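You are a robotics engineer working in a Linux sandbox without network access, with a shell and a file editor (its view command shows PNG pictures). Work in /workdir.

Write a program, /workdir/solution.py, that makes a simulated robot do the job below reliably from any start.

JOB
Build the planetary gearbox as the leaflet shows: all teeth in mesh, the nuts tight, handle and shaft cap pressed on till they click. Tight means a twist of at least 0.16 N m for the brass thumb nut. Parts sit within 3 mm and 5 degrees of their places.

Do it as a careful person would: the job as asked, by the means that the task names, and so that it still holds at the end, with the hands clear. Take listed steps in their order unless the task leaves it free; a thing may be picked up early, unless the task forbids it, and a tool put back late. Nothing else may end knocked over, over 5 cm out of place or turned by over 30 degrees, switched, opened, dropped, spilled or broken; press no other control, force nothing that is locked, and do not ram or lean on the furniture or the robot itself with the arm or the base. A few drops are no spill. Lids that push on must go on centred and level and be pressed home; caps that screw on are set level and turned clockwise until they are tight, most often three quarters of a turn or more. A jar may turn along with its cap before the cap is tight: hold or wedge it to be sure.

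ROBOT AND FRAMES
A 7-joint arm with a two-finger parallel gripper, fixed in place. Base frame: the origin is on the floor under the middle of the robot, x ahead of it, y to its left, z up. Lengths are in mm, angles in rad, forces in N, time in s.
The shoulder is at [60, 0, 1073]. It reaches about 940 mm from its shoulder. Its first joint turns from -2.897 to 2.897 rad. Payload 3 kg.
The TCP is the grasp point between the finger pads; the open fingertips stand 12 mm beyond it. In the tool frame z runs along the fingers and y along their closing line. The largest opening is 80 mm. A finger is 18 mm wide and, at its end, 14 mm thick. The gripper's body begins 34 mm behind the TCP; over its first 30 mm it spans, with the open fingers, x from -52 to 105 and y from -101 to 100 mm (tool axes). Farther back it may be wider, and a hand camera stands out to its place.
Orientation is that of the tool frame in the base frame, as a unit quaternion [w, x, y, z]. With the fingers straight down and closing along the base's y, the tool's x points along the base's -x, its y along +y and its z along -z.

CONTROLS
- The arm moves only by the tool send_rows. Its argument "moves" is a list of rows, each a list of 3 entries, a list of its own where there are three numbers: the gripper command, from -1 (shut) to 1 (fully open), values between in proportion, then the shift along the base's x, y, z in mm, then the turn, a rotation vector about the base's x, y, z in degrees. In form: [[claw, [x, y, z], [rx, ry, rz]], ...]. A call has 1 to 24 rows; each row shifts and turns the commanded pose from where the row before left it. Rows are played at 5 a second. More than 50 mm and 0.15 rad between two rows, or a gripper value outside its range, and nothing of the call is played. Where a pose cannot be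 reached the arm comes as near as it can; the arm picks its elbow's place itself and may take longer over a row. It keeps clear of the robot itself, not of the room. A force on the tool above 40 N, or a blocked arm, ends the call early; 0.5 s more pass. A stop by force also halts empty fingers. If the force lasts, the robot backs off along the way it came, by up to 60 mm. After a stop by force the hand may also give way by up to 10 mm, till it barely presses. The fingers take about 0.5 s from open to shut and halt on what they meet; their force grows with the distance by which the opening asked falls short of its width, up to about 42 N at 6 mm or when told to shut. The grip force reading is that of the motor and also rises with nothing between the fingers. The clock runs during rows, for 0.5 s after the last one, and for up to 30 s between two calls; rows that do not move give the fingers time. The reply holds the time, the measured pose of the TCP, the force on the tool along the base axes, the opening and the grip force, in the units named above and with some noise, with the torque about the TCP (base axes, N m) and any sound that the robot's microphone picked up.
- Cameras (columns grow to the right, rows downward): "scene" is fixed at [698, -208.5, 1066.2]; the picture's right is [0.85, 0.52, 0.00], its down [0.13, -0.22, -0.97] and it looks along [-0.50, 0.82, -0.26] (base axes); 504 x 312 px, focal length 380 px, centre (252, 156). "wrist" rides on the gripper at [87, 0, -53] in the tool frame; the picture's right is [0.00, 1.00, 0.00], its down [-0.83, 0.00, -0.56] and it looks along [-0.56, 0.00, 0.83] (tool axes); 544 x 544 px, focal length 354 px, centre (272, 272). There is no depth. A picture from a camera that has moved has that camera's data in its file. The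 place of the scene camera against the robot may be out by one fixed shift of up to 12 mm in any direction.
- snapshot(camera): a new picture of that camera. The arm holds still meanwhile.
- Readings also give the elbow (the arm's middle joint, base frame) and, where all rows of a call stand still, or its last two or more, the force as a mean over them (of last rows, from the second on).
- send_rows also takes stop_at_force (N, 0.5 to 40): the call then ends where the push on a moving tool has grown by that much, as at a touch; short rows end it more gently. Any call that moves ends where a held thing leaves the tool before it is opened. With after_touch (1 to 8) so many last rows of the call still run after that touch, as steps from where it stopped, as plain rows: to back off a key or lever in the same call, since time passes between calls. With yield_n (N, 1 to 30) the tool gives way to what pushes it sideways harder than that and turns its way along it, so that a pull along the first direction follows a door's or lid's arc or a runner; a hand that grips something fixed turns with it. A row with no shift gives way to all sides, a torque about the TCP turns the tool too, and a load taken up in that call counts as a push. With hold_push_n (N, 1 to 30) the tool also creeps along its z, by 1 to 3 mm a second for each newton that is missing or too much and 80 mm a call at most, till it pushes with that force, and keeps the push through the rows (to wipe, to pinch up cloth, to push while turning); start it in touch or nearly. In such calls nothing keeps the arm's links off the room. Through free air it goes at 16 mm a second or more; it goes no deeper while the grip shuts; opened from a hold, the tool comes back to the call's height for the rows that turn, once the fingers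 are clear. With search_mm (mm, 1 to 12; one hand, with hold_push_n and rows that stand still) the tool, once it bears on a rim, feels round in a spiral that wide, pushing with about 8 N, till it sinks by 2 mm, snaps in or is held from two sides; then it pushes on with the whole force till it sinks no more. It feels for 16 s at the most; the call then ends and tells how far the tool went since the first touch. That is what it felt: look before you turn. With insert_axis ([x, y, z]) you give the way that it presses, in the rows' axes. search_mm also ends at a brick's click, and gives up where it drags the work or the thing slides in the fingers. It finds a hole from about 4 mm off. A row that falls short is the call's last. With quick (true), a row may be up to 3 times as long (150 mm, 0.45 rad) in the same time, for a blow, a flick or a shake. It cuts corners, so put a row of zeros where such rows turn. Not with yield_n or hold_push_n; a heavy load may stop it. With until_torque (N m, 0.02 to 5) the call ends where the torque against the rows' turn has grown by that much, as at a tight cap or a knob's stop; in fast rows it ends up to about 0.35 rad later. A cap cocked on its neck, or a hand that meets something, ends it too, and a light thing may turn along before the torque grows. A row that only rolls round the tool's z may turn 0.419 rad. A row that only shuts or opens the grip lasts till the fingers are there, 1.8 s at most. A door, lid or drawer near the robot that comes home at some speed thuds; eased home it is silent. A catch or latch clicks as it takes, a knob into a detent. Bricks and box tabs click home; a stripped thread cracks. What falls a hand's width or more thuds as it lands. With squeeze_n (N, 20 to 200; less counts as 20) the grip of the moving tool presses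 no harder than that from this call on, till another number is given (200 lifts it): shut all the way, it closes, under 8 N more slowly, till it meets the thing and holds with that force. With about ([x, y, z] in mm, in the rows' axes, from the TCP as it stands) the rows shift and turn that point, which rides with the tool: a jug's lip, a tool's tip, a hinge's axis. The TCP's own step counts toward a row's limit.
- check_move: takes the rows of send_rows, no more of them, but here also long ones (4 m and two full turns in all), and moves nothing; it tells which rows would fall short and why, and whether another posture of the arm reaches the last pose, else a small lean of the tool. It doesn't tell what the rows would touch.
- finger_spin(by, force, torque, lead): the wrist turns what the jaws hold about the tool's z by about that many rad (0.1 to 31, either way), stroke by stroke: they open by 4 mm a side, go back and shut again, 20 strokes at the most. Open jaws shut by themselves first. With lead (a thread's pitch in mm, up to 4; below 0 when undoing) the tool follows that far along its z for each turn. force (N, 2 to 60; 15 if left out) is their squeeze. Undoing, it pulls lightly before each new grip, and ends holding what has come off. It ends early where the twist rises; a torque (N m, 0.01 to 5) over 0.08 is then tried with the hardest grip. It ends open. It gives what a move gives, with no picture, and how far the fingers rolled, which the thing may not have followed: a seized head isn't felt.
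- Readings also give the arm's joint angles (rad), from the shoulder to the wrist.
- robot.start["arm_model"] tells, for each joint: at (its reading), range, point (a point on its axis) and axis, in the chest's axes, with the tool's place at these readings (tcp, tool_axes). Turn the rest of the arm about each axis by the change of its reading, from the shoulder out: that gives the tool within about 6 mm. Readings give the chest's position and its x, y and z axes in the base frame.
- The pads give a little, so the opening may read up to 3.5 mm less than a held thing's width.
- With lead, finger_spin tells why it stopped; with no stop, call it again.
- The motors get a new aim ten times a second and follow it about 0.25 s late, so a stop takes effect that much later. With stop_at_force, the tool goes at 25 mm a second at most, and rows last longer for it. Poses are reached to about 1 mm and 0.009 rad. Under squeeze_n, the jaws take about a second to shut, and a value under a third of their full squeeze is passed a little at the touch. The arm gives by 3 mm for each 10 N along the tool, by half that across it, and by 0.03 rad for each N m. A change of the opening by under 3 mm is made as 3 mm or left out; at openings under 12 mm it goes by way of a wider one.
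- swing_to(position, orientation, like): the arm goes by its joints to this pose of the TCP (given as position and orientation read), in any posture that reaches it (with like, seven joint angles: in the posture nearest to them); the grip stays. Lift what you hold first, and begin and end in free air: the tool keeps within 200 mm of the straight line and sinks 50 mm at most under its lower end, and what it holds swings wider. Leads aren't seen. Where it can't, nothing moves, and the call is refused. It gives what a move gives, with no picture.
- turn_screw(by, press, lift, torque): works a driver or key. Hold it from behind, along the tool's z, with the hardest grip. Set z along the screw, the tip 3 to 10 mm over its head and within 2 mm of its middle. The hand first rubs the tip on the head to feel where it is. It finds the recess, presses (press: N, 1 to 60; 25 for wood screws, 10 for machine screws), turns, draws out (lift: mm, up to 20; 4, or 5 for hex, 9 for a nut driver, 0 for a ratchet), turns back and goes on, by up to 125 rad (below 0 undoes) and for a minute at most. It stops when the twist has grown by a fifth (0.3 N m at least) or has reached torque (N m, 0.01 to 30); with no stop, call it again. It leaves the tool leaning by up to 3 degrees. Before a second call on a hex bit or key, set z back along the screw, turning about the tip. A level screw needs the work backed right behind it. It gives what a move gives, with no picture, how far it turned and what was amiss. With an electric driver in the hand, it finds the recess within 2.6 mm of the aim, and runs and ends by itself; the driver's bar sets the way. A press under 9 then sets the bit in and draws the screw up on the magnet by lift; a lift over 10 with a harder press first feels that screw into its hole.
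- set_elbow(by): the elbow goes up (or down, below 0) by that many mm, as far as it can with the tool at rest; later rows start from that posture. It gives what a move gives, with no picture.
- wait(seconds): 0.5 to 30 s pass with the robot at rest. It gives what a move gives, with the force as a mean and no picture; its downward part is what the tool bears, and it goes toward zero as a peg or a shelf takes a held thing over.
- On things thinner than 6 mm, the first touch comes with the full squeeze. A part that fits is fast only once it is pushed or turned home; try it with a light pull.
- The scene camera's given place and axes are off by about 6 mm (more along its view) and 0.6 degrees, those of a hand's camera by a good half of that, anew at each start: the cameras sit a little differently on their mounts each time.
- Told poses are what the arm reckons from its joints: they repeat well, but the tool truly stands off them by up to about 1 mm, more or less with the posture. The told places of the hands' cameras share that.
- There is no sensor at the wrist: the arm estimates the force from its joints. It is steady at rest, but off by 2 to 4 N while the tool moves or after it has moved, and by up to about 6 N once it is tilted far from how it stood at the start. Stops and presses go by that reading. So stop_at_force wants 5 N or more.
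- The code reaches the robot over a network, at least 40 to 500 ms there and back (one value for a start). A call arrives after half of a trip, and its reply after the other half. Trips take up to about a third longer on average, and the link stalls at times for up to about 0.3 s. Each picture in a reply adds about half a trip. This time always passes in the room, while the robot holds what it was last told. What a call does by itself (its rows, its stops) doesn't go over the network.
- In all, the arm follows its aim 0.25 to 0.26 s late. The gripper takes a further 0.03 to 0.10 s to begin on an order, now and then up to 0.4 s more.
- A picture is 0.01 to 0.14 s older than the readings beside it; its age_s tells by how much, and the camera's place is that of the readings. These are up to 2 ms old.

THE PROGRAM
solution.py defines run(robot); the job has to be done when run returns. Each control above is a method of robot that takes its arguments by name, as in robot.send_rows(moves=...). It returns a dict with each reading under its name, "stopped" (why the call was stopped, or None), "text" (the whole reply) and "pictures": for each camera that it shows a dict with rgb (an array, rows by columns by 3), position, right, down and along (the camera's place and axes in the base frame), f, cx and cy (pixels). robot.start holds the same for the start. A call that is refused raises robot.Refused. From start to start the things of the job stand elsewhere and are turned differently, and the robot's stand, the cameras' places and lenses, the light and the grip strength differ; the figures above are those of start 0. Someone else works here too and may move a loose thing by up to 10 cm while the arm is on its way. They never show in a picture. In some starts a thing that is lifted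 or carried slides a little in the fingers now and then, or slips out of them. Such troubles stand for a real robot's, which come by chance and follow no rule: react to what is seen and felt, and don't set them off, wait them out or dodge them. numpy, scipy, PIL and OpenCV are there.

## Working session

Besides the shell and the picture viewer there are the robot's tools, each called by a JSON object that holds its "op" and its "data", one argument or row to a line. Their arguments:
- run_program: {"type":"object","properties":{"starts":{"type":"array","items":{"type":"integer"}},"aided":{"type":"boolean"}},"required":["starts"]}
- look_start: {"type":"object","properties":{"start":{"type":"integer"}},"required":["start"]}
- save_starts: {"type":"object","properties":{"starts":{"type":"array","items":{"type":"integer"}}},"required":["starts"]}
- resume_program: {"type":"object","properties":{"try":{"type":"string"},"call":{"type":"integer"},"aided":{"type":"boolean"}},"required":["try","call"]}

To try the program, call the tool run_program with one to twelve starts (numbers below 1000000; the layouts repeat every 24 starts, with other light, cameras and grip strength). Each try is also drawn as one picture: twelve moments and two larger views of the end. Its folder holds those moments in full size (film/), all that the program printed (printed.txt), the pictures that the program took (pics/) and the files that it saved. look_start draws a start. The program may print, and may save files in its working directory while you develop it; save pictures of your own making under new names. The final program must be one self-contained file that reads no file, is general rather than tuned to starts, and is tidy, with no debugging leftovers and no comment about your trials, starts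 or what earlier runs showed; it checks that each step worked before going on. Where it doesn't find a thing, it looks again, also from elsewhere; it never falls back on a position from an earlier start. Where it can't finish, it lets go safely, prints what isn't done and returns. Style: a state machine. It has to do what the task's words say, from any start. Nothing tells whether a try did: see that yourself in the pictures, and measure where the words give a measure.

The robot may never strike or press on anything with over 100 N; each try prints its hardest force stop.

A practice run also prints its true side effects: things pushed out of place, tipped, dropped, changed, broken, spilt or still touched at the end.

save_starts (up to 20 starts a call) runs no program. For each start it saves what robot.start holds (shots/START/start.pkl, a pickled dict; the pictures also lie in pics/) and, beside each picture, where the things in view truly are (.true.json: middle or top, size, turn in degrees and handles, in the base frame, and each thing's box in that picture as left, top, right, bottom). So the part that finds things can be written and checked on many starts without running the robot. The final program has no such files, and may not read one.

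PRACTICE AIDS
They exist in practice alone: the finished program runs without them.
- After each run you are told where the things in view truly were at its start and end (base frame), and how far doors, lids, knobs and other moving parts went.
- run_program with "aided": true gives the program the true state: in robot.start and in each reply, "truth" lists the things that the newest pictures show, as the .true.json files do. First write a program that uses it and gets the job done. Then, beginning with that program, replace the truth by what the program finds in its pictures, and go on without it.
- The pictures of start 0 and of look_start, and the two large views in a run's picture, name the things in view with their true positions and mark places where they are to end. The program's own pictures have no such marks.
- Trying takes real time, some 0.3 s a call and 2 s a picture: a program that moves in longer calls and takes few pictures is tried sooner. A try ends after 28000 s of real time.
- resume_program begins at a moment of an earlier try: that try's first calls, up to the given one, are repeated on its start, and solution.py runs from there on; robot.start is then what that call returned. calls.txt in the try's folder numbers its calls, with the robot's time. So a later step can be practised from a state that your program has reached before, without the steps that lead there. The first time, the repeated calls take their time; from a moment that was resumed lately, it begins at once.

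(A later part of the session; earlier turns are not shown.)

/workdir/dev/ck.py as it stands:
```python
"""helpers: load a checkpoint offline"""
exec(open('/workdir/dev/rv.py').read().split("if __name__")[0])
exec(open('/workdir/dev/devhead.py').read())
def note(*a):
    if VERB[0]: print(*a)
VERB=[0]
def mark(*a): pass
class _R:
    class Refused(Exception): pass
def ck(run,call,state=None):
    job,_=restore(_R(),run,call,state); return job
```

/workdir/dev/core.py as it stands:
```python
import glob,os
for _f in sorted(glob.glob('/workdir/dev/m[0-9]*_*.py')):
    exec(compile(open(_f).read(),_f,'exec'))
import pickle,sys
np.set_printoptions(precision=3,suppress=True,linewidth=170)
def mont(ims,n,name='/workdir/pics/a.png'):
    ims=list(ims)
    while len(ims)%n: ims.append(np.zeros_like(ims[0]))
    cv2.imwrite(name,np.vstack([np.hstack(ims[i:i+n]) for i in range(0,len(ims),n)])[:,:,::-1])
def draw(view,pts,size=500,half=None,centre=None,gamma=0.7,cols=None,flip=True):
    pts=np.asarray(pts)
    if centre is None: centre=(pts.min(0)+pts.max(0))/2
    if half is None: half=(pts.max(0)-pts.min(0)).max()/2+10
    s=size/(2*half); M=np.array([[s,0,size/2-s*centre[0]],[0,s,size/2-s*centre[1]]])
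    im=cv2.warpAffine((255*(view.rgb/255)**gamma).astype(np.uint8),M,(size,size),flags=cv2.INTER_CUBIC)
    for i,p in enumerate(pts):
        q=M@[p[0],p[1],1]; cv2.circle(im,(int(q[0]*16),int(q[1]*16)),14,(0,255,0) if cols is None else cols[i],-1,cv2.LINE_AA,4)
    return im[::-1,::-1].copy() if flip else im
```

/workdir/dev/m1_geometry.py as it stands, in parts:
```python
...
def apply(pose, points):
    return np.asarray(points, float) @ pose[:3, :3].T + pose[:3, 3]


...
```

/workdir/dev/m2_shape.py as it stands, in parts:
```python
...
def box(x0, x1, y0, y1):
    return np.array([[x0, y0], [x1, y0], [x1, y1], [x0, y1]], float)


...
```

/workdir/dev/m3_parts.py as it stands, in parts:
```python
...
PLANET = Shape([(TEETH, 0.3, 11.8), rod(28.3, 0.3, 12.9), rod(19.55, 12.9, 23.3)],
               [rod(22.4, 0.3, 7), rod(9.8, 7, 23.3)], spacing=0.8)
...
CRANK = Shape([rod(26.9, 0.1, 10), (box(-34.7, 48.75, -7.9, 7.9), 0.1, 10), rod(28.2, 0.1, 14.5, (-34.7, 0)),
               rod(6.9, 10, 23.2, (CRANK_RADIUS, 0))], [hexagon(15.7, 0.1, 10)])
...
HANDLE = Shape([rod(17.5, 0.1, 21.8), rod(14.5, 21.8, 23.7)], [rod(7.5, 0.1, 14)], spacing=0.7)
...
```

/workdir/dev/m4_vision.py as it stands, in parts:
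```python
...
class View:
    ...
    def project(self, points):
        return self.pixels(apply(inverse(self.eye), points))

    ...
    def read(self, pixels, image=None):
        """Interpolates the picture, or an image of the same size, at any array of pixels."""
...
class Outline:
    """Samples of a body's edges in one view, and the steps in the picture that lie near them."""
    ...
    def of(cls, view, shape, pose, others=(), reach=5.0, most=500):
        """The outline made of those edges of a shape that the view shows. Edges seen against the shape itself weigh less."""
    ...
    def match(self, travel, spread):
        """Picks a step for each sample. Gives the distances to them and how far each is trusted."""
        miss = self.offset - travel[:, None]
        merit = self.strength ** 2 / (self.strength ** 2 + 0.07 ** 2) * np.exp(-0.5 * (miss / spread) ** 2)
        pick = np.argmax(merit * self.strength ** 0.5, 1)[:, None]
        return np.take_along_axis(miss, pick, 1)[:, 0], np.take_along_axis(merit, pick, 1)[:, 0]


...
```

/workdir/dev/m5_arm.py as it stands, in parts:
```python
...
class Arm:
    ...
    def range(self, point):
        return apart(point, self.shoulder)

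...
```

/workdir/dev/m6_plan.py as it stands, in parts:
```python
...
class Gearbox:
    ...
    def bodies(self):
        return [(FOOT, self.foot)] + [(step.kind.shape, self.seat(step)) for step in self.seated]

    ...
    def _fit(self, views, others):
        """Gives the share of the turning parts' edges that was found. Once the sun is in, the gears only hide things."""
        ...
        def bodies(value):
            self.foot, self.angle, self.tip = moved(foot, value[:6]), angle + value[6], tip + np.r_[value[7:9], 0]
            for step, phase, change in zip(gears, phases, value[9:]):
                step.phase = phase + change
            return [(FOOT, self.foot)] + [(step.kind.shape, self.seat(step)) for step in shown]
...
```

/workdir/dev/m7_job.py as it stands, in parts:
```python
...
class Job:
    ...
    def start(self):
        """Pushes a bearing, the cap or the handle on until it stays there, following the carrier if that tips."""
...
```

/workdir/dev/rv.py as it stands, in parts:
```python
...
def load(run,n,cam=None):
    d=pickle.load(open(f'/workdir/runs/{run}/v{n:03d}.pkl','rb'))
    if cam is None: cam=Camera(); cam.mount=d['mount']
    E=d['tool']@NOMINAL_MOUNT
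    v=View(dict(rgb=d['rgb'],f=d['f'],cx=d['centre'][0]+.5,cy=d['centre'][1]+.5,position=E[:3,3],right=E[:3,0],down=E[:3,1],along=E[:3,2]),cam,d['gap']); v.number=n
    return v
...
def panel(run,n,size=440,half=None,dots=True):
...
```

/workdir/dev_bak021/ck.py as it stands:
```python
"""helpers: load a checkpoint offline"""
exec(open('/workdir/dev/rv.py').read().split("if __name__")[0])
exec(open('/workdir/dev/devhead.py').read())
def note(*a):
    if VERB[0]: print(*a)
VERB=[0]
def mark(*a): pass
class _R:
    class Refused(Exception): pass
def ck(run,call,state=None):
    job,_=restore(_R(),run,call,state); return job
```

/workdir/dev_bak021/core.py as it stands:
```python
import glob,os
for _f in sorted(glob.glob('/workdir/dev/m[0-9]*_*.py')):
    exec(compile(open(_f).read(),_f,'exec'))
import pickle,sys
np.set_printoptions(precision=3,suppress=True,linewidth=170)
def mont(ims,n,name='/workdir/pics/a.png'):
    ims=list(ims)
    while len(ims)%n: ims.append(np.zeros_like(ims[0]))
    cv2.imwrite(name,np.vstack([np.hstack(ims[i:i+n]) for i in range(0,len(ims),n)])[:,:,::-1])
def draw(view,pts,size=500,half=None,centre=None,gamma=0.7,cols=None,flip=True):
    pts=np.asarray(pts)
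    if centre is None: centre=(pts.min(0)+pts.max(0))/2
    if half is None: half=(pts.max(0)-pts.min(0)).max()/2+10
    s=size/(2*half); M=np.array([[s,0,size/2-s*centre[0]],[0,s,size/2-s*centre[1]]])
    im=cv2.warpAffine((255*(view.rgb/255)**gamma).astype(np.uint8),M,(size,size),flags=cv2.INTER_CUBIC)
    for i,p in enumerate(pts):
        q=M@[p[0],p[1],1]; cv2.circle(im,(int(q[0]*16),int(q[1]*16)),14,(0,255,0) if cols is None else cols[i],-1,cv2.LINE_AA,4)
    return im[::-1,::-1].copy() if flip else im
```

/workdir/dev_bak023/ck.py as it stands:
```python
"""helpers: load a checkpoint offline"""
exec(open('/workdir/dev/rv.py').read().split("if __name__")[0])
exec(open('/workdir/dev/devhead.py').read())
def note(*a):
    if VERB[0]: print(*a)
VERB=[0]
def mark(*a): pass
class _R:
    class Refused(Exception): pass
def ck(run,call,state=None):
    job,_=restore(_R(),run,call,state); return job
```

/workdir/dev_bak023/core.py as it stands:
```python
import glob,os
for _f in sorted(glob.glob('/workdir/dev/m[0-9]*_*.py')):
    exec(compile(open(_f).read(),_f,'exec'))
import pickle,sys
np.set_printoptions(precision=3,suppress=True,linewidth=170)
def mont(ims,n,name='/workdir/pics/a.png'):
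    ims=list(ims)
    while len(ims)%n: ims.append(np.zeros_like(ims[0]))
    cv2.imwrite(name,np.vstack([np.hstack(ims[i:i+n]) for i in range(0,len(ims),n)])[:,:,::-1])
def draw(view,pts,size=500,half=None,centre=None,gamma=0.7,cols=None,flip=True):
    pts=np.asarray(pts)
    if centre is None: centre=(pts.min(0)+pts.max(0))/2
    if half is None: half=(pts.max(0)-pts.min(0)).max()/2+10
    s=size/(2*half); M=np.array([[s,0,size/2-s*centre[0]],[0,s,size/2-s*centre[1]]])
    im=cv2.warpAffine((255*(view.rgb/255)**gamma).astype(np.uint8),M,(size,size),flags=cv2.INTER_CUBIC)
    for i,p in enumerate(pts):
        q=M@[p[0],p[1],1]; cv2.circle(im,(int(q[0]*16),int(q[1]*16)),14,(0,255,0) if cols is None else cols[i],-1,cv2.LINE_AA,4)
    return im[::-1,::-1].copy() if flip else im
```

View /workdir/pics/b.png

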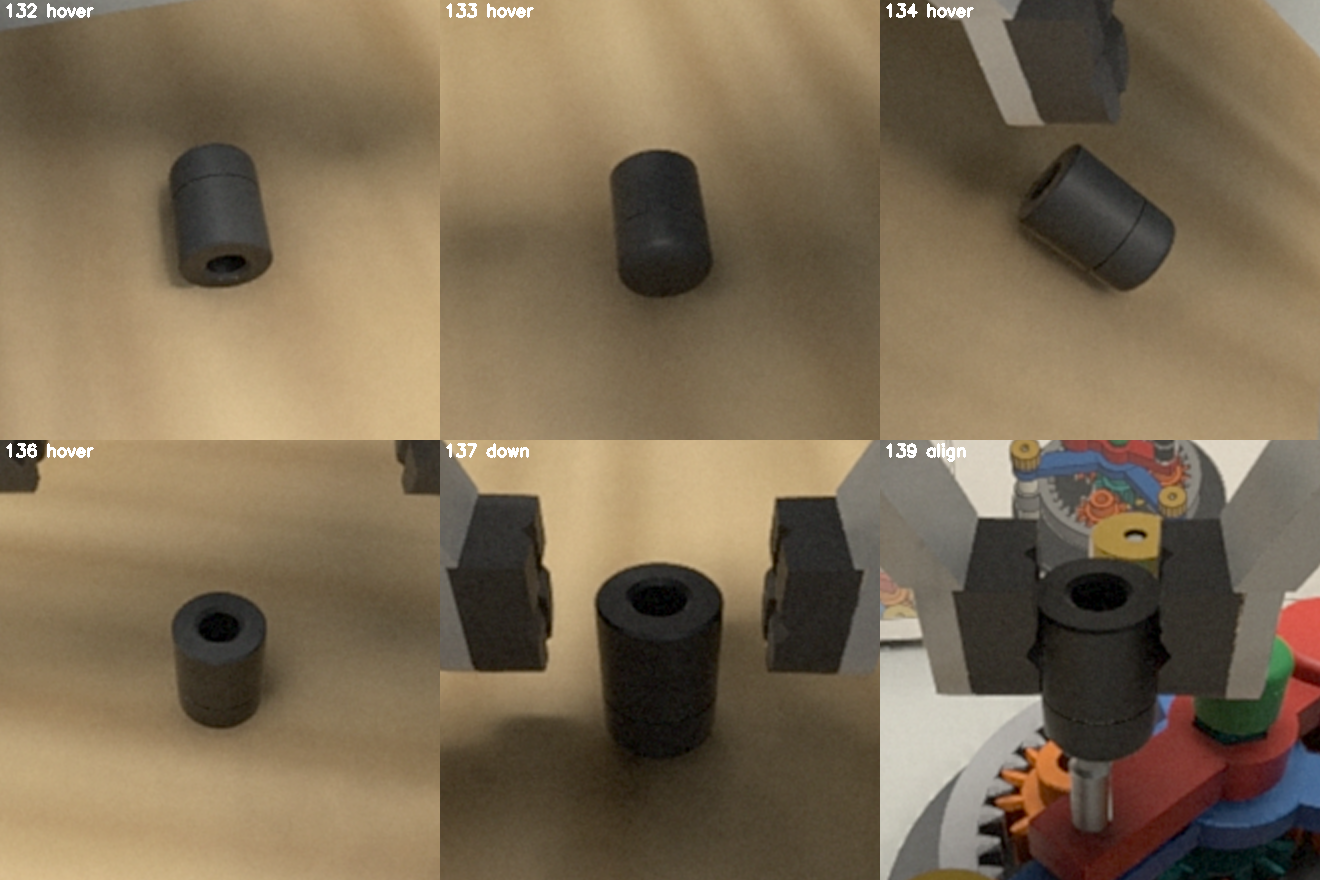

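```bash
cd /workdir; python dev/rv.py 024_start7 132 133 136; cp pics/a.png pics/b.png; grep -c ENDS runs/*/log.txt | grep -v ":0"; grep -B3 ENDS runs/02[1-4]*/log.txt | grep "ENDS" | cut -c1-150; cat dev/devhead.py
```

```text
runs/022_start2/log.txt:2
runs/022_start6/log.txt:2
runs/024_start0/log.txt:2
runs/024_start26/log.txt:8
runs/024_start27/log.txt:6
runs/024_start29/log.txt:4
runs/024_start7/log.txt:2
runs/022_start2/log.txt:ENDS {1: 0.008064559836730274}
runs/022_start2/log.txt:ENDS {1: -0.030153038170687558, -1: 0.9578397347870274}
runs/022_start6/log.txt:ENDS {1: -0.0481634013786229}
runs/022_start6/log.txt:ENDS {1: -0.11815961257666865}
runs/024_start0/log.txt:ENDS {1: -0.013730192811902131}
runs/024_start0/log.txt:ENDS {1: 0.01662088123604028, -1: 0.5634693572514128}
runs/024_start26/log.txt:ENDS {1: 0.018018505502678212}
runs/024_start26/log.txt:ENDS {1: 1.17599895228353, -1: 0.013698844358161927}
runs/024_start26/log.txt:ENDS {1: 0.0, -1: 0.7355064543990869}
runs/024_start26/log.txt:ENDS {1: 1.2070929316621797}
runs/024_start26/log.txt:ENDS {1: 1.448169764837978}
runs/024_start26/log.txt:ENDS {1: 1.404312866622569}
runs/024_start26/log.txt:ENDS {1: -0.004454350349380197, -1: 1.0874389880699844}
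runs/024_start26/log.txt:ENDS {1: 0.024097551579060524}
runs/024_start27/log.txt:ENDS {1: 0.050585496788106664}
runs/024_start27/log.txt:ENDS {1: 0.034289073478632165}
runs/024_start27/log.txt:ENDS {1: 0.026550232094120964}
runs/024_start27/log.txt:ENDS {1: -0.01526747213078842}
runs/024_start27/log.txt:ENDS {1: 0.9718605830289659}
runs/024_start27/log.txt:ENDS {-1: -0.00743497848751809}
runs/024_start29/log.txt:ENDS {1: -0.049392755329576356}
runs/024_start29/log.txt:ENDS {1: -0.03822121282019786}
runs/024_start29/log.txt:ENDS {1: -0.012121360532344737}
runs/024_start29/log.txt:ENDS {1: 0.009901070982711757, -1: 0.7884573603642703}
runs/024_start7/log.txt:ENDS {1: -0.014224990931347213}
runs/024_start7/log.txt:ENDS {1: 0.05100255445237279, -1: 0.05715841383994862}
import pickle as _pickle
_LOG=[None]; VIEWS=[]
np.set_printoptions(precision=2,suppress=True,linewidth=200)
def note(*a):
    if _LOG[0] is None: _LOG[0]=open('log.txt','a')
    print(*a,file=_LOG[0],flush=True)
def brief(r):
    skip=('clock','position','orientation','force','ft_torque','finger_gap','gripper_force','joint angles','elbow','chest','joints allow')
    extra=[l for l in r['text'].split('\n') if not l.startswith(skip) and l.strip()]
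    return 't%.1f p%s F%s T%s gap%.1f q7 %.2f %s'%(r['clock'],r['position'],r['force'],r['ft_torque'],r['finger_gap'],r['joint angles'][6],' | '.join(extra)[:600])
def keep(view):
    view.number=len(VIEWS); VIEWS.append(0)
    _pickle.dump(dict(rgb=view.rgb.astype(np.uint8),tool=view.tool,gap=view.gap,f=view.focal,centre=view.centre,mount=view.camera.mount),open('v%03d.pkl'%view.number,'wb'))
    note('VIEW',view.number)
    return view
def mark(view,tag,bodies):
    _pickle.dump((view.number,view.camera.mount,[([k for k,v in globals().items() if v is s and k.isupper()][0],p) for s,p in bodies]),open('m%03d_%s.pkl'%(view.number,tag),'wb'))
CALLS=[0]
class _Counted:
    def __init__(s,robot): s._r=robot; s.start=robot.start; s.Refused=robot.Refused
    def __getattr__(s,name):
        f=getattr(s._r,name)
        def g(**k):
            r=f(**k); CALLS[0]+=1; return r
        return g
def _named():
    d={'S'+k:v for k,v in globals().items() if isinstance(v,Shape) and k.isupper()}; d.update({'K'+k:v for k,v in KINDS.items()}); return d
def checkpoint(job,state):
    ids={id(v):k for k,v in _named().items()}; ids[id(job.robot)]='robot'
    if job.room is not None and not getattr(job.room,'_saved',0):
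        _pickle.dump(job.room.__dict__,open('room.pkl','wb')); job.room._saved=1
    if job.room is not None: ids[id(job.room)]='room'
    classes={id(v):'C'+k for k,v in globals().items() if isinstance(v,type)}
    class P(_pickle.Pickler):
        def persistent_id(s,o): return ids.get(id(o)) or (classes.get(id(o)) if isinstance(o,type) and o.__module__==Job.__module__ else None)
    reply=job.arm.reply; job.arm.reply={k:v for k,v in reply.items() if k not in('pictures','truth')}
    try: P(open('c%04d_%s.pkl'%(CALLS[0],state.__name__),'wb')).dump(({k:v for k,v in job.__dict__.items() if not callable(v) or k=='robot'},state.__name__,len(VIEWS)))
    except Exception as e: note('no checkpoint',e)
    job.arm.reply=reply
def restore(robot,run,call,state=None):
    import glob
    names=_named(); names['robot']=robot
    room=Surroundings.__new__(Surroundings); room.__dict__=_pickle.load(open(f'/workdir/runs/{run}/room.pkl','rb')); room._saved=0; names['room']=room
    class U(_pickle.Unpickler):
        def persistent_load(s,k): return globals()[k[1:]] if k[0]=='C' else names[k]
    import os
    f=sorted(glob.glob(f'/workdir/runs/{run}/c{call:04d}_{state or "*"}.pkl'),key=os.path.getmtime)[0]
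    d,name,views=U(open(f,'rb')).load()
    job=Job.__new__(Job)
    try: Job.__init__(job,type('R',(),{'start':dict(d['arm'].reply,arm_model={'point':[[60,0,0]]})})())
    except Exception as e: pass
    job.__dict__.update(d); CALLS[0]=call; VIEWS[:]=[0]*views
    return job,getattr(job,name,None)
def run(robot):
    Job(_Counted(robot)).run()
```

View /workdir/pics/b.png

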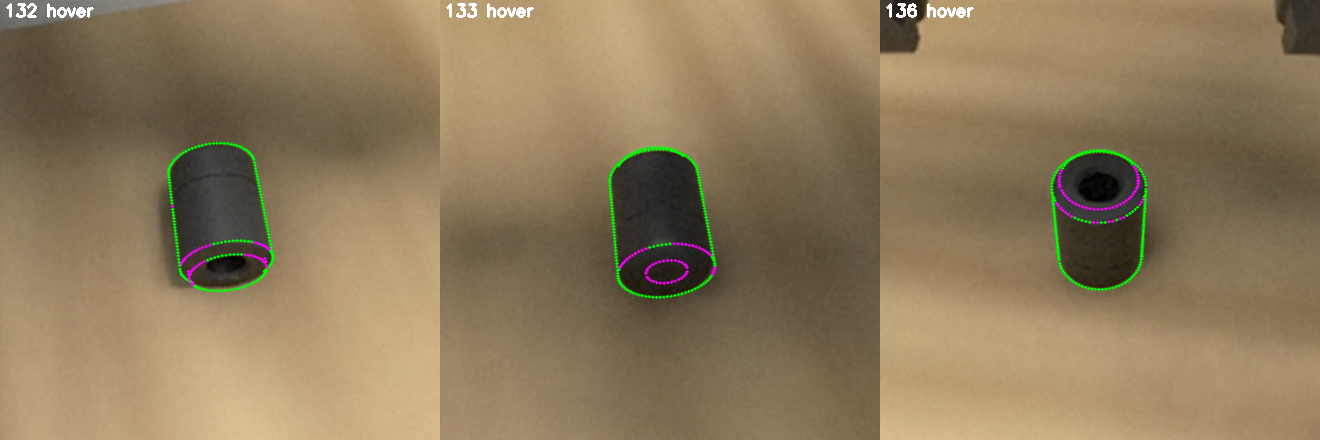

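```bash
cd /workdir; grep -n "VIEW\|=====" runs/024_start7/log.txt | tail -32 | tr '\n' ' '; cat > /tmp/a.py <<'E'
exec(open('/workdir/dev/ck.py').read())
ims=[]
for call,n in ((968,139),(1085,None),(1091,None)):
    job=ck('024_start7',call,'align'); n=len(VIEWS); v=load('024_start7',n,job.arm.camera)
    v.load=[(HANDLE,v.tool@job.held)]
    st=job.box.state; VERB[0]=1; job.box._fit([v],()); b=job.box.bodies()
    k=[i for i,(s,p) in enumerate(b) if s is CRANK][0]
    o=Outline.of(v,*b[k],b[:k]+b[k+1:],reach=3,most=400); m,t=o.match(0*o.start[:,0],.8)
    ims.append(draw(v,o.start,660,half=200,centre=v.project(apply(b[k][1],CRANK.middle)),cols=[(0,255,0) if a>.25 else (255,0,255) for a in t]))
mont(ims[:2],2)
E
python /tmp/a.py
```

```text
2567:===== back_off handle 2099.9 call 1070 2571:===== set_down handle 2104.5 call 1071 2581:===== choose handle 2112.9 call 1075 2584:===== approach handle 2112.9 call 1075 2587:VIEW 158 2595:VIEW 159 2599:===== take handle 2127.0 call 1082 2604:===== carry handle 2129.9 call 1084 2607:===== align handle 2133.4 call 1085 2608:VIEW 160 2614:VIEW 161 2617:VIEW 162 2619:===== carry handle 2143.6 call 1090 2622:===== align handle 2147.3 call 1091 2623:VIEW 163 2629:VIEW 164 2632:VIEW 165 2634:===== carry handle 2157.1 call 1096 2637:===== align handle 2160.8 call 1097 2638:VIEW 166 2644:VIEW 167 2647:VIEW 168 2649:===== carry handle 2170.9 call 1102 2652:===== align handle 2174.4 call 1103 2653:VIEW 169 2659:VIEW 170 2662:VIEW 171 2664:===== carry handle 2184.3 call 1108 2667:===== align handle 2188.1 call 1109 2668:VIEW 172 2672:===== withdraw handle 2188.1 call 1110 2685:===== report handle 2204.5 call 1116 BOX [-0.17  0.03  0.58 -0.   -0.01  0.04 -0.    0.    0.   -0.11] [0.72 0.   0.51 0.   0.11 0.41 0.57 0.78 0.7  0.72 0.63 0.63]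 angle 52.6 tip [0. 0. 0.]
BOX [-0.09  0.04  0.27  0.01  0.   -0.11 -0.    0.    0.   -1.43] [0.75 0.   0.54 0.36 0.26 0.   0.59 0.8  0.73 0.64 0.26 0.63] angle 52.6 tip [0. 0. 0.]
BOX [-0.08  0.05  0.39  0.01  0.01  0.02 -0.    0.    0.   -2.23] [0.72 0.   0.52 0.36 0.3  0.   0.57 0.79 0.72 0.61 0.28 0.61] angle 52.6 tip [0. 0. 0.]
```

View /workdir/pics/a.png

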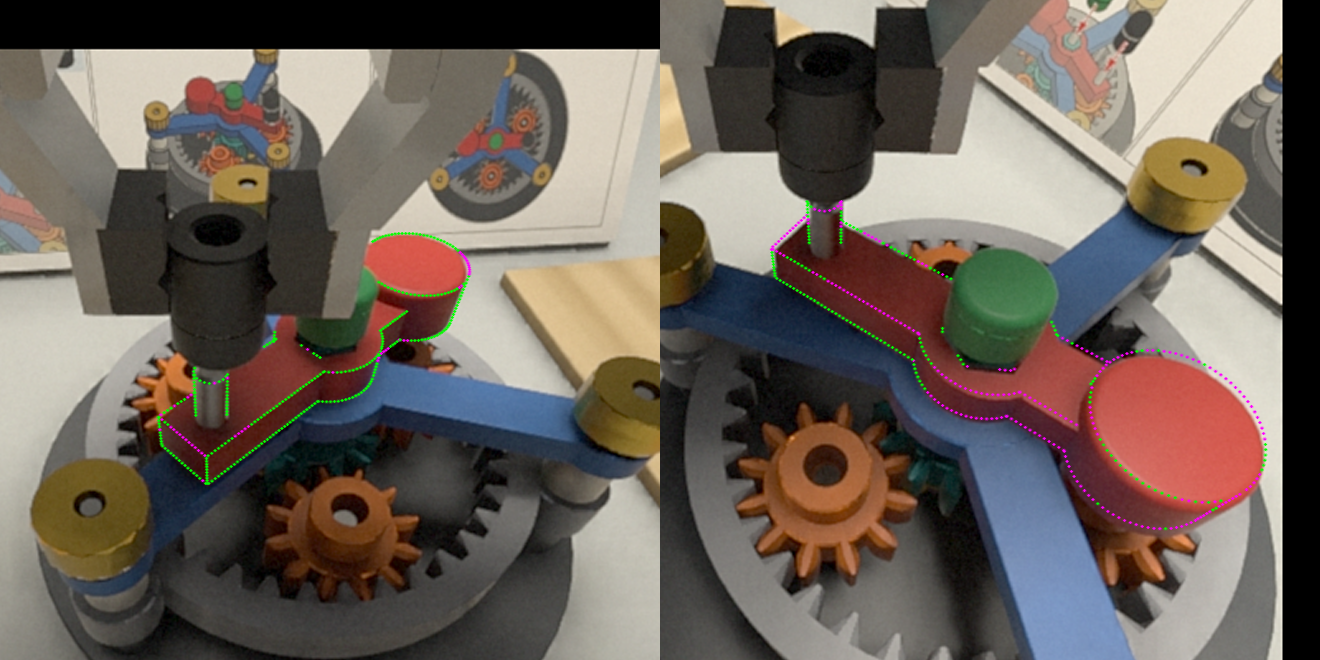

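```bash
cd /workdir; python dev/lg.py 024_start4; python dev/lg.py 024_start4 230 330 | cut -c1-170 | head -70; python dev/lg.py 024_start4 755 775 | cut -c1-170
```

```text
   0 t0 None: surve
  34 t43 collar: appro take carry align lower relea retre check
  53 t101 carrier: appro take carry align lower relea retre check
  72 t130 bearing: appro take carry align align start press retre check
 112 t196 bearing: appro take carry align align start press retre check
 152 t258 bearing: appro take carry align align start press retre check
 189 t317 ring: steer <the carrier does not s>
 198 t328 ring: appro take carry align lower relea retre check
 215 t357 planet: appro take carry align align lower relea retre check
 235 t387 planet: appro searc <it cannot be found>
 243 t399 planet: appro take carry align align <the gearbox cannot be > carry align align <its seat keeps moving> align <the gearbox cannot be > carry align align <its seat keeps moving> align <the gearbox cannot be > carry align align <the gearbox cannot be > carry align align <its seat keeps moving> align <the gearbox cannot be > carry align align lower relea retre check
 323 t546 planet: appro take carry align align lower relea retre check
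 343 t579 sun: appro take carry align lower relea retre check searc <it cannot be found>
 369 t640 sun:
 369 t640 sleeve: appro take carry align lower relea retre check
 390 t685 sleeve: appro take carry align lower relea retre check
 408 t711 sleeve: appro take carry align lower relea retre check
 427 t738 bridge: appro take carry align lower relea retre check
 450 t767 nut: appro take carry align align lower spin tight spin tight spin tight retre check
 583 t973 nut: appro take carry align align lower spin tight spin tight spin tight spin tight retre check
 713 t1186 nut: appro take carry align align lower spin tight retre check
 760 t1281 crank: sight <the sun's hexagon cann>
 764 t1289 crank: sight <the sun's hexagon cann>
 768 t1297 crank: sight <the sun's hexagon cann>
 772 t1304 crank: sight <the sun's hexagon cann>
 776 t1312 crank: sight <the sun's hexagon cann>
 780 t1320 crank: sight <the sun's hexagon cann>
 784 t1328 crank: sight <the sun's hexagon cann>
 788 t1335 crank: sight <the sun's hexagon cann>
 792 t1343 crank: sight <the sun's hexagon cann>
 796 t1350 crank: sight <the sun's hexagon cann>
 800 t1358 crank: sight <the sun's hexagon cann>
 804 t1366 crank: sight <the sun's hexagon cann>
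 808 t1374 crank: sight <the sun's hexagon cann>
 812 t1381 crank: sight <the sun's hexagon cann>
 816 t1389 crank: sight <the sun's hexagon cann> withd repor
===== release planet 382.4 call 231
===== retreat planet 383.7 call 232
===== check planet 386.9 call 234
VIEW 56
BOX [-0.27 0.07 -0.12 0. 0. -0.1 -0.5 -0.44 -0.62] [0.64 0. 0.45 0. 0.41 0.52 0.31] angle 59.8 tip [-0.56 -1.4 0. ]
ON SEAT [ 0.26 -0.23 -0.28 0.2 -0.49 -1.24] 0.40
===== choose planet 386.9 call 235
REAL 1798683265.29 76.61
PLAN planet 13 ((0.7), array([533.07, 78.54, 774.62, 7.95, -0.09, 0.04]))
PLAN planet 13 ((0.8), array([606.58, 86.38, 773.72, -11.58, -0.18, -0.05]))
===== approach planet 386.9 call 235
VIEW 57
RESIGHT [0.28 5.15 0.01 0.06 0.09 0.17] 0.01 [0.]
===== search planet 390.5 call 237
SETBACK it cannot be found
VIEW 58
VIEW 59
VIEW 60
BOX [ 0.38 -0.54 0.05 -0. 0. -0.07 -0.13 0.19 0.86 1.97] [0.52 0. 0.48 0. 0.56 0.38 0.59 0.58] angle 59.6 tip [-0.37 -0.53 0. ]
 seen planet [199.81 596.43 759.01] 0.61 (array([199.55, 596.91, 747.24]), 0, np.True_)
DETECT planet [(array([199.55, 596.91, 747.24]), 0)]
===== choose planet 399.0 call 243
REAL 1798683280.39 79.62
PLAN planet 13 ((0.5), array([606.58, 86.38, 773.72, 3.42, -0.18, -0.05]))
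PLAN planet 13 ((0.5), array([612.98, 76.84, 773.74, -1.78, -0.11, -0.1 ]))
===== approach planet 399.0 call 243
VIEW 61
RESIGHT [-0.56 -0.71 0.67 -0.02 0.08 0.01] 0.40 [0.41]
VIEW 62
DOWN [-0.49 -0.44 0.17 -0.15 0.17 0.24] 0.36 [199.06 596.46 747.4 ]
===== take planet 409.1 call 249
===== carry planet 411.4 call 251
===== align planet 414.5 call 252
VIEW 63
BOX [ 0.08 0.52 -0.01 -0. 0.01 0.12 0.04 -0.39 -0.74 -1.2 ] [0.68 0. 0.44 0. 0.57 0.57 0.5 0.31] angle 59.7 tip [-0.76 -1.28 0. ]
BOX [ 0.06 -0.48 -0.01 -0. 0.01 0.13 0.03 -0.74 -1.29 -1.17] [0.68 0. 0.44 0. 0.57 0.57 0.5 0.31] angle 59.7 tip [-0.74 -1.29 0. ]
HELD [ 0.01 0.17 0.12 -0.32 0.65 -0.64] 0.47
SLID 0.7 [-0.1 0.14 0.18 -0.27 0.57 -0.51] 0.47
SLID 8.4 [ 0. 0.16 0.13 -0.3 0.71 -0.53] 0.47
PINS [0] {0: -8, 120: -53, 240: -54}
OFFSET [-1.05 -0.16 65.45 -1.28 0.47 1.16] drop 0.35
===== align planet 421.7 call 255
VIEW 64
BOX [-0.35 0.44 0.23 -0. 0. 0.05 0.12 -1.29 -1.29 4.48] [0.64 0. 0.01 0. 0.3 0. 0.35 0.24] angle 59.8 tip [-2.05 -2.57 0. ]
BOX [-0.34 -0.56 0.28 -0. -0. 1.82 -2.37 2.15 -0.63 0.33] [0.65 0. 0.1 0. 0.12 0. 0.36 0.23] angle 53.3 tip [-1.6 5.86 0. ]
SETBACK the gearbox cannot be made out
VIEW 65
VIEW 66
BOX [-0.42 -0.05 0.11 0. 0.01 -0.02 0.01 0.13 -0.25 -0.99] [0.65 0. 0.48 0. 0.71 0.66 0.46 0.41] angle 59.7 tip [-0.63 -1.52 0. ]
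===== carry planet 430.3 call 260
===== align planet 432.9 call 261
VIEW 67
BOX [-0.1 0.12 -0.19 0. 0.01 0.05 -0.02 -0.19 0.4 0.85] [0.64 0. 0.52 0. 0.51 0.61 0.43 0.41] angle 59.7 tip [-0.83 -1.12 0. ]
HELD [-0.22 0.01 0.29 -0.23 0.94 -0.36] 0.46
SLID 0.7 [-0.27 0.02 0.32 -0.34 0.94 -0.43] 0.46
SLID 8.4 [-0.22 0.03 0.3 -0.35 0.98 -0.44] 0.46
PINS [0] {0: 1, 120: -50, 240: -51}
OFFSET [ 0.36 -1.25 65.02 -0.48 0.16 0.29] drop 0.05
===== align planet 437.1 call 264
VIEW 68
BOX [ 0.48 0.04 -0.28 0. 0.01 0.19 -0.28 0. 0.47 1.12] [0.57 0. 0.46 0. 0.31 0.52 0.33 0.61] angle 59.4 tip [-0.83 -0.65 0. ]
HELD [ 0.01 0.18 0.01 -0.43 0.31 -1.29] 0.42
SLID 0.7 [ 0.13 0.19 0.05 -0.54 1.31 -1.37] 0.41
SLID 8.4 [-0.02 0.15 0.11 -0.39 0.96 -1.3 ] 0.41
PINS [0] {0: 30, 120: -38, 240: -41}
OFFSET [-0.34 -0.53 26.04 1.03 -0.6 29.88] drop 0.25
SETBACK its seat keeps moving
===== align planet 443.5 call 268
VIEW 69
BOX [-0.33 -0.04 0.14 -0. 0. -0.09 0.15 -1.32 -1.59 1.87] [0.7 0. 0.05 0. 0.35 0. 0.39 0.26] angle 59.5 tip [-2.15 -2.24 0. ]
===== retreat nut 1278.7 call 757
===== check nut 1281.2 call 759
VIEW 132
BOX [ 0.56 -1.03 0.36 0.01 -0. 0.22 0. 0. 0. ] [0.7 0. 0.55 0. 0. 0.22 0.67 0.64 0. ] angle 60.9 tip [0. 0. 0.]
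ON SEAT [-0.33 0.15 0.11 -0.48 1.14 -0. ] 0.72
===== choose crank 1281.2 call 760
REAL 1798686691.88 202.79
===== sight_hexagon crank 1281.2 call 760
VIEW 133
VIEW 134
BOX [-0.27 0.18 0.46 -0.02 -0.01 0.05 0. 0. 0. ] [0.73 0. 0.41 0.53 0.27 0.08 0.57 0.76 0.64 0.56] angle 60.9 tip [0. 0. 0.]
HEXAGON [ 0.4 0.09 -0.12 -0. -0.02 -0.13] 0.31
SETBACK the sun's hexagon cannot be made out
===== choose crank 1288.8 call 764
REAL 1798686698.64 203.98
===== sight_hexagon crank 1288.8 call 764
VIEW 135
VIEW 136
BOX [ 0.3 0.01 0.28 -0.03 -0.01 -0.09 0. 0. 0. ] [0.77 0. 0.39 0.42 0.23 0.11 0.55 0.72 0.64 0.64] angle 60.9 tip [0. 0. 0.]
HEXAGON [ 0.44 0.15 -0.35 -0.01 0. -0.63] 0.32
SETBACK the sun's hexagon cannot be made out
===== choose crank 1296.8 call 768
REAL 1798686705.75 205.13
===== sight_hexagon crank 1296.8 call 768
VIEW 137
VIEW 138
BOX [-0.11 -0.01 0.52 0.01 -0.01 0.06 0. 0. 0. ] [0.64 0. 0.42 0.55 0.3 0.08 0.57 0.74 0.56 0.5 ] angle 60.9 tip [0. 0. 0.]
HEXAGON [ 0.44 -0.03 0.08 -0. -0.02 -0.02] 0.34
SETBACK the sun's hexagon cannot be made out
===== choose crank 1304.4 call 772
REAL 1798686712.45 206.21
===== sight_hexagon crank 1304.4 call 772
VIEW 139
VIEW 140
BOX [-0.18 0.18 0.2 -0. -0. -0.04 0. 0. 0. ] [0.71 0. 0.39 0.28 0.24 0.12 0.54 0.67 0.57 0.69] angle 60.9 tip [0. 0. 0.]
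HEXAGON [ 0.45 0.33 -0.53 -0.03 -0. -0.59] 0.36
SETBACK the sun's hexagon cannot be made out
```

```bash
cd /workdir; cat > /tmp/a.py <<'E'
exec(open('/workdir/dev/ck.py').read())
ims=[]
job=ck('024_start4',255,'align'); v=load('024_start4',64,job.arm.camera); v.load=[(PLANET,v.tool@job.held)]
b=job.box.bodies(); pts=[];cols=[]
for k in range(2,len(b)):
    o=Outline.of(v,*b[k],b[:k]+b[k+1:],reach=3,most=300); m,t=o.match(0*o.start[:,0],.8); pts+=list(o.start); cols+=[(0,255,0) if a>.25 else (255,0,255) for a in t]
    print(k,len(o.start))
ims.append(draw(v,np.array(pts),660,half=272,centre=np.array([272,272.]),cols=cols))
ims.append(panel('024_start4',134,660,half=90,dots=False))
mont(ims,2)
E
python /tmp/a.py
```

```text
2 6
3 0
4 154
5 0
6 240
7 98
```

View /workdir/pics/a.png

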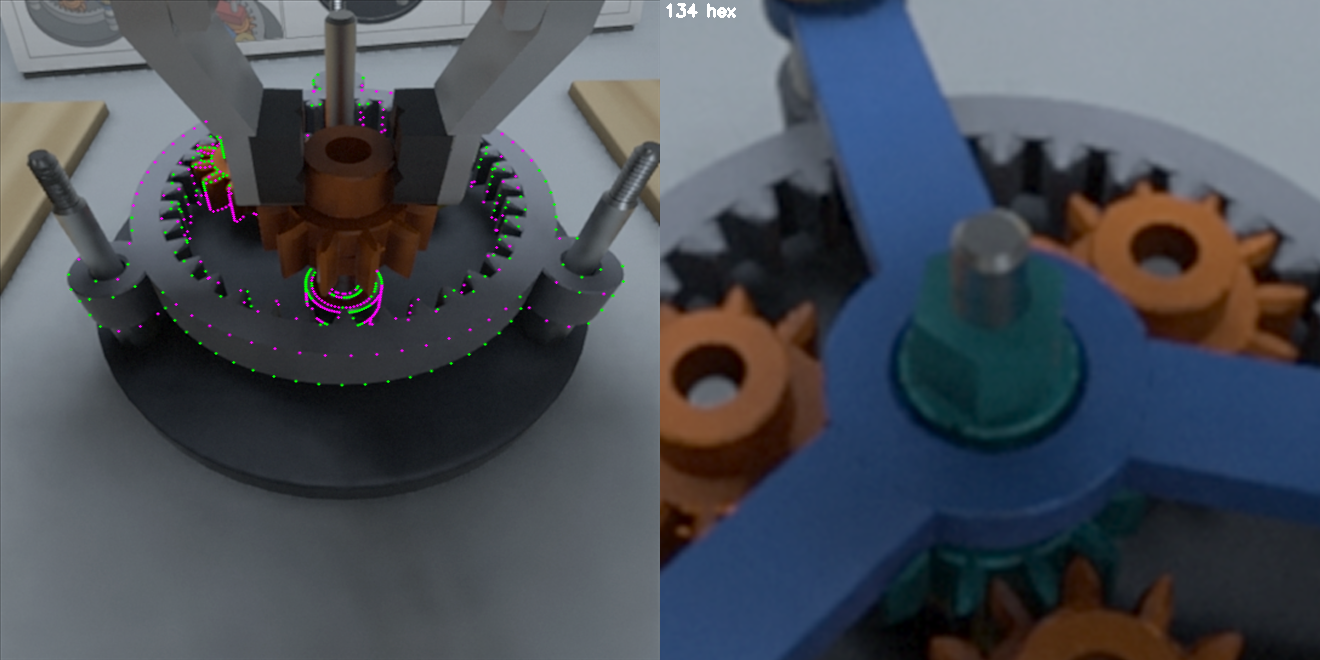

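```bash
cd /workdir; python dev/lg.py 024_start1 | tail -8; python dev/lg.py 024_start1 489 600 -v | cut -c1-220 | head -120
```

```text
 347 t654 sleeve: appro take carry align lower relea retre check
 367 t689 bridge: appro take carry align lower relea retre check
 387 t722 nut: appro take carry align align lower spin tight retre check
 442 t845 nut: appro take carry align align lower spin tight retre check
 489 t956 nut: appro take carry !DROP searc <it cannot be found>
 505 t986 nut: appro take carry set_d <it cannot be held in a> !DROP searc <it cannot be found> (thud)
 527 t1044 nut: appro searc <it cannot be found>
 565 t1117 nut: appro searc <it cannot be found> (reach) withd repor
===== choose nut 955.8 call 489
REAL 1798684628.03 86.99
PLAN nut 13 ((2.2), array([524.21, 31.01, 763.81, -3.57, 0.07, 0.03]))
===== approach nut 955.8 call 489
{} t961.2 p[508.9, 271.3, 811.9] F[0.1, -0.4, 0.4] gap57.9 q7 0.98 
VIEW 96
RESIGHT [ 0.27 -0.38 -0.4 0.09 -0.09 -0. ] 0.68 [0.69]
{} t965.2 p[508.4, 271.7, 812.4] F[-1.2, 1.1, 0.6] gap37.0 q7 -0.26 
{} t966.2 p[509.5, 269.3, 794.3] F[-1.7, -1.2, 2.2] gap37.0 q7 -0.29 
{'stop_at_force': 8} t968.5 p[510.0, 269.7, 768.9] F[0.3, 1.0, 2.4] gap37.0 q7 -0.33 
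VIEW 97
DOWN [-0.06 -0.19 -0.17 0.07 0.14 -0. ] 0.67 [509.2 270.21 748.14]
{'stop_at_force': 8} t970.6 p[509.3, 271.6, 764.1] F[-0.5, 0.2, 1.6] gap37.0 q7 -0.33 
===== take nut 970.6 call 496
{} t972.0 p[509.2, 271.6, 764.1] F[-0.3, 0.2, 1.5] gap22.7 q7 -0.33 
{} t973.7 p[509.1, 271.2, 777.3] F[-0.2, 0.0, -0.2] gap22.7 q7 -0.30 
===== carry nut 973.7 call 498
{} t976.3 p[500.2, 409.7, 849.1] F[-0.7, -1.2, 1.8] gap0.0 q7 -0.08 stopped in row 8: the held thing left the tool; the commanded pose is now the measured one
DROPPED
===== search nut 976.3 call 499
SETBACK it cannot be found
{} t978.6 p[477.7, 388.5, 890.9] F[0.4, 0.9, 0.3] gap79.8 q7 0.64 
VIEW 98
{} t983.0 p[469.9, 383.0, 930.4] F[-1.0, 0.5, -0.1] gap79.8 q7 -0.67 
VIEW 99
{} t986.0 p[418.8, 335.2, 889.5] F[-0.4, 0.8, 0.3] gap79.8 q7 -0.12 
VIEW 100
BOX [-0.17 -0.18 0.68 0.02 0.01 -0.15 0. 0. 0. ] [0.77 0. 0.54 0.35 0.52 0.73 0.74 0.78 0.75] angle 65.5 tip [0. 0. 0.]
 seen nut [512.2 389.7 759.84] 0.71 (array([509.84, 381.73, 760.04]), 89, np.True_)
DETECT nut [(array([509.84, 381.73, 760.04]), 89)]
===== choose nut 986.0 call 505
REAL 1798684657.20 90.24
PLAN nut 13 ((136.1), array([597.47, 40.91, 764.66, 39.47, -15.89, 19.3 ]))
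===== approach nut 986.0 call 505
{} t1002.6 p[511.9, 392.2, 813.2] F[0.1, 1.2, 1.3] gap57.8 q7 -1.95 
VIEW 101
RESIGHT [ 0.05 -0.45 0.24 -2.77 -0.21 1.49] 0.75 [0.69]
{} t1007.3 p[511.0, 392.5, 813.1] F[-1.1, 0.3, 0.1] gap36.8 q7 -0.66 
{} t1008.4 p[512.0, 391.1, 796.4] F[-1.0, 0.9, -0.5] gap36.8 q7 -0.66 
{'stop_at_force': 8} t1010.8 p[510.7, 390.8, 768.1] F[-1.1, 0.7, 0.3] gap36.8 q7 -0.65 
VIEW 102
DOWN [-0.49 -0.37 -0.09 -2.63 1.65 1.03] 0.60 [509.35 381.36 759.95]
{'stop_at_force': 8} t1012.6 p[510.6, 391.3, 764.7] F[-0.1, 0.9, -0.2] gap36.8 q7 -0.68 
===== take nut 1012.6 call 512
{} t1013.9 p[510.5, 391.4, 764.6] F[-0.1, 1.0, -0.2] gap22.6 q7 -0.68 
{} t1015.6 p[510.9, 392.0, 778.7] F[-0.9, 1.1, -2.0] gap22.6 q7 -0.68 
===== carry nut 1015.6 call 514
===== set_down nut 1015.6 call 514
SETBACK it cannot be held in a way that fits
{} t1018.0 p[522.0, 389.9, 801.1] F[-1.7, -0.2, 1.7] gap0.0 q7 -0.53 stopped in row 4: the held thing left the tool; the commanded pose is now the measured one
DROPPED
===== search nut 1018.0 call 515
SETBACK it cannot be found
{} t1021.4 p[498.6, 370.2, 890.5] F[-0.5, -0.6, 1.4] gap79.8 q7 0.58 heard: thud
VIEW 103
{} t1025.7 p[491.2, 363.6, 930.9] F[0.4, -0.1, -0.9] gap79.8 q7 -0.70 
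VIEW 104
{} t1028.6 p[437.1, 318.4, 889.9] F[0.2, -0.4, 1.1] gap79.8 q7 -0.16 
VIEW 105
BOX [0.13 0.31 0.41 0.01 0. 0.14 0. 0. 0. ] [0.87 0. 0.68 0.42 0.52 0.52 0.82 0.79 0.86] angle 65.5 tip [0. 0. 0.]
 seen nut [630. 507.9 783.84] 0.0 False
 seen nut [596. 485.9 807.84] 0.0 False
 seen nut [390. 469.9 783.84] 0.28 (array([392.18, 475.57, 795.66]), 109, np.False_)
DETECT nut []
{} t1034.4 p[522.1, 388.9, 940.1] F[-0.8, 0.0, 0.9] gap79.8 q7 1.11 
VIEW 106
{} t1040.5 p[521.2, 389.1, 939.7] F[-0.3, 0.2, 0.4] gap79.8 q7 -1.50 
VIEW 107
{} t1044.4 p[399.1, 285.5, 959.4] F[0.0, 0.5, -1.0] gap79.8 q7 -0.02 
VIEW 108
BOX [-0.06 -0.03 0.58 0.01 0.01 -0.01 0. 0. 0. ] [0.85 0.02 0.67 0.66 0.67 0.7 0.83 0.8 0.86] angle 65.5 tip [0. 0. 0.]
 seen nut [318. 477.9 783.84] 0.33 (array([313.62, 473.34, 781.02]), 90, np.True_)
 seen nut [386. 605.9 795.84] 0.80 (array([395.08, 578.41, 801. ]), 0, np.False_)
 seen nut [378. 629.9 771.84] 0.83 (array([371.73, 613.24, 780.14]), 90, np.True_)
DETECT nut [(array([371.73, 613.24, 780.14]), 90)]
===== choose nut 1044.4 call 527
REAL 1798684726.11 107.14
PLAN nut 13 ((174.2), array([693.49, 62.81, 784.05, 57.42, -10.11, 6.46]))
===== approach nut 1044.4 call 527
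{} t1053.9 p[376.3, 616.3, 832.2] F[0.5, -0.7, 1.8] gap46.9 q7 0.39 
VIEW 109
RESIGHT [-0.72 4.61 -0.16 0.1 -0.17 0.08] 0.01 [0.]
===== search nut 1053.9 call 529
SETBACK it cannot be found
{} t1056.7 p[363.4, 588.3, 890.3] F[0.2, 0.9, 1.5] gap79.8 q7 0.69 
VIEW 110
{} t1061.0 p[358.0, 579.5, 930.2] F[0.3, 0.5, 1.1] gap79.8 q7 -0.65 
VIEW 111
{} t1063.8 p[325.6, 517.0, 890.0] F[-0.1, -0.2, 0.6] gap79.8 q7 -0.09 
VIEW 112
BOX [-0.09 -0.28 0.1 -0.02 0.01 0.12 0. 0. 0. ] [0.78 0. 0.59 0.45 0. 0.25 0.67 0.77 0.77] angle 65.5 tip [0. 0. 0.]
 seen nut [431.31 578.49 759.84] 0.19 (array([431.95, 576.5 , 767.91]), 90, np.True_)
 seen nut [463.31 576.49 747.84] 0.49 (array([459.65, 573.28, 732.61]), 90, False)
 seen nut [431.31 622.49 747.84] 0.0 False
DETECT nut []
{} t1071.0 p[376.6, 615.2, 939.8] F[-0.9, -0.7, 1.9] gap79.8 q7 1.21 
VIEW 113
{} t1077.0 p[376.8, 615.2, 940.0] F[0.6, 0.4, 0.8] gap79.8 q7 -1.40 
VIEW 114
{} t1080.8 p[303.0, 472.7, 959.3] F[-0.4, 0.9, 0.5] gap79.8 q7 -0.04 
VIEW 115
BOX [-0. -0.01 0.1 -0.01 0.01 -0. 0. 0. 0. ] [0.78 0. 0.59 0.45 0. 0.24 0.67 0.77 0.78] angle 65.5 tip [0. 0. 0.]
 seen nut [347.31 436.49 747.84] 0.29 (array([356.61, 447.21, 757.7 ]), 99, np.True_)
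 seen nut [463.31 576.49 747.84] 0.32 (array([450.8 , 568.34, 735.39]), 69, False)
 seen nut [431.31 622.49 747.84] 0.0 False
 seen nut [529.31 622.49 807.84] 0.0 False
 seen nut [523.31 610.49 807.84] 0.0 False
 seen nut [501.31 606.49 819.84] 0.0 False
 seen nut [503.31 606.49 819.84] 0.0 False
DETECT nut []
{} t1089.8 p[552.0, 101.3, 958.9] F[-1.1, -0.7, -0.2] gap79.8 q7 -0.08 
VIEW 116
{} t1092.0 p[514.1, 215.5, 959.2] F[-0.8, -1.0, 0.7] gap79.8 q7 -0.07 
VIEW 117
{} t1094.4 p[443.2, 324.8, 960.0] F[0.8, -0.4, -0.2] gap79.8 q7 -0.04 
VIEW 118
{} t1097.8 p[232.0, 471.8, 959.5] F[0.0, 0.6, 0.1] gap79.8 q7 -0.00 
VIEW 119
{} t1100.0 p[116.2, 498.9, 959.6] F[-0.3, 0.0, 0.2] gap79.8 q7 0.00 
VIEW 120
```

```bash
cd /workdir; python dev/rv.py 024_start1 102 103 104 105 106 107 108 109 110 -n -w; ls runs/024_start1 | grep -v "^[cmv][0-9]"; tail -30 runs/024_start1/printed.txt | cut -c1-300
```

```text
calls.txt
film
film.png
log.txt
pics
printed.txt
room.pkl
solution.py
Stopped: no nut was found
Not fitted: nut, crank, cap, handle.
```

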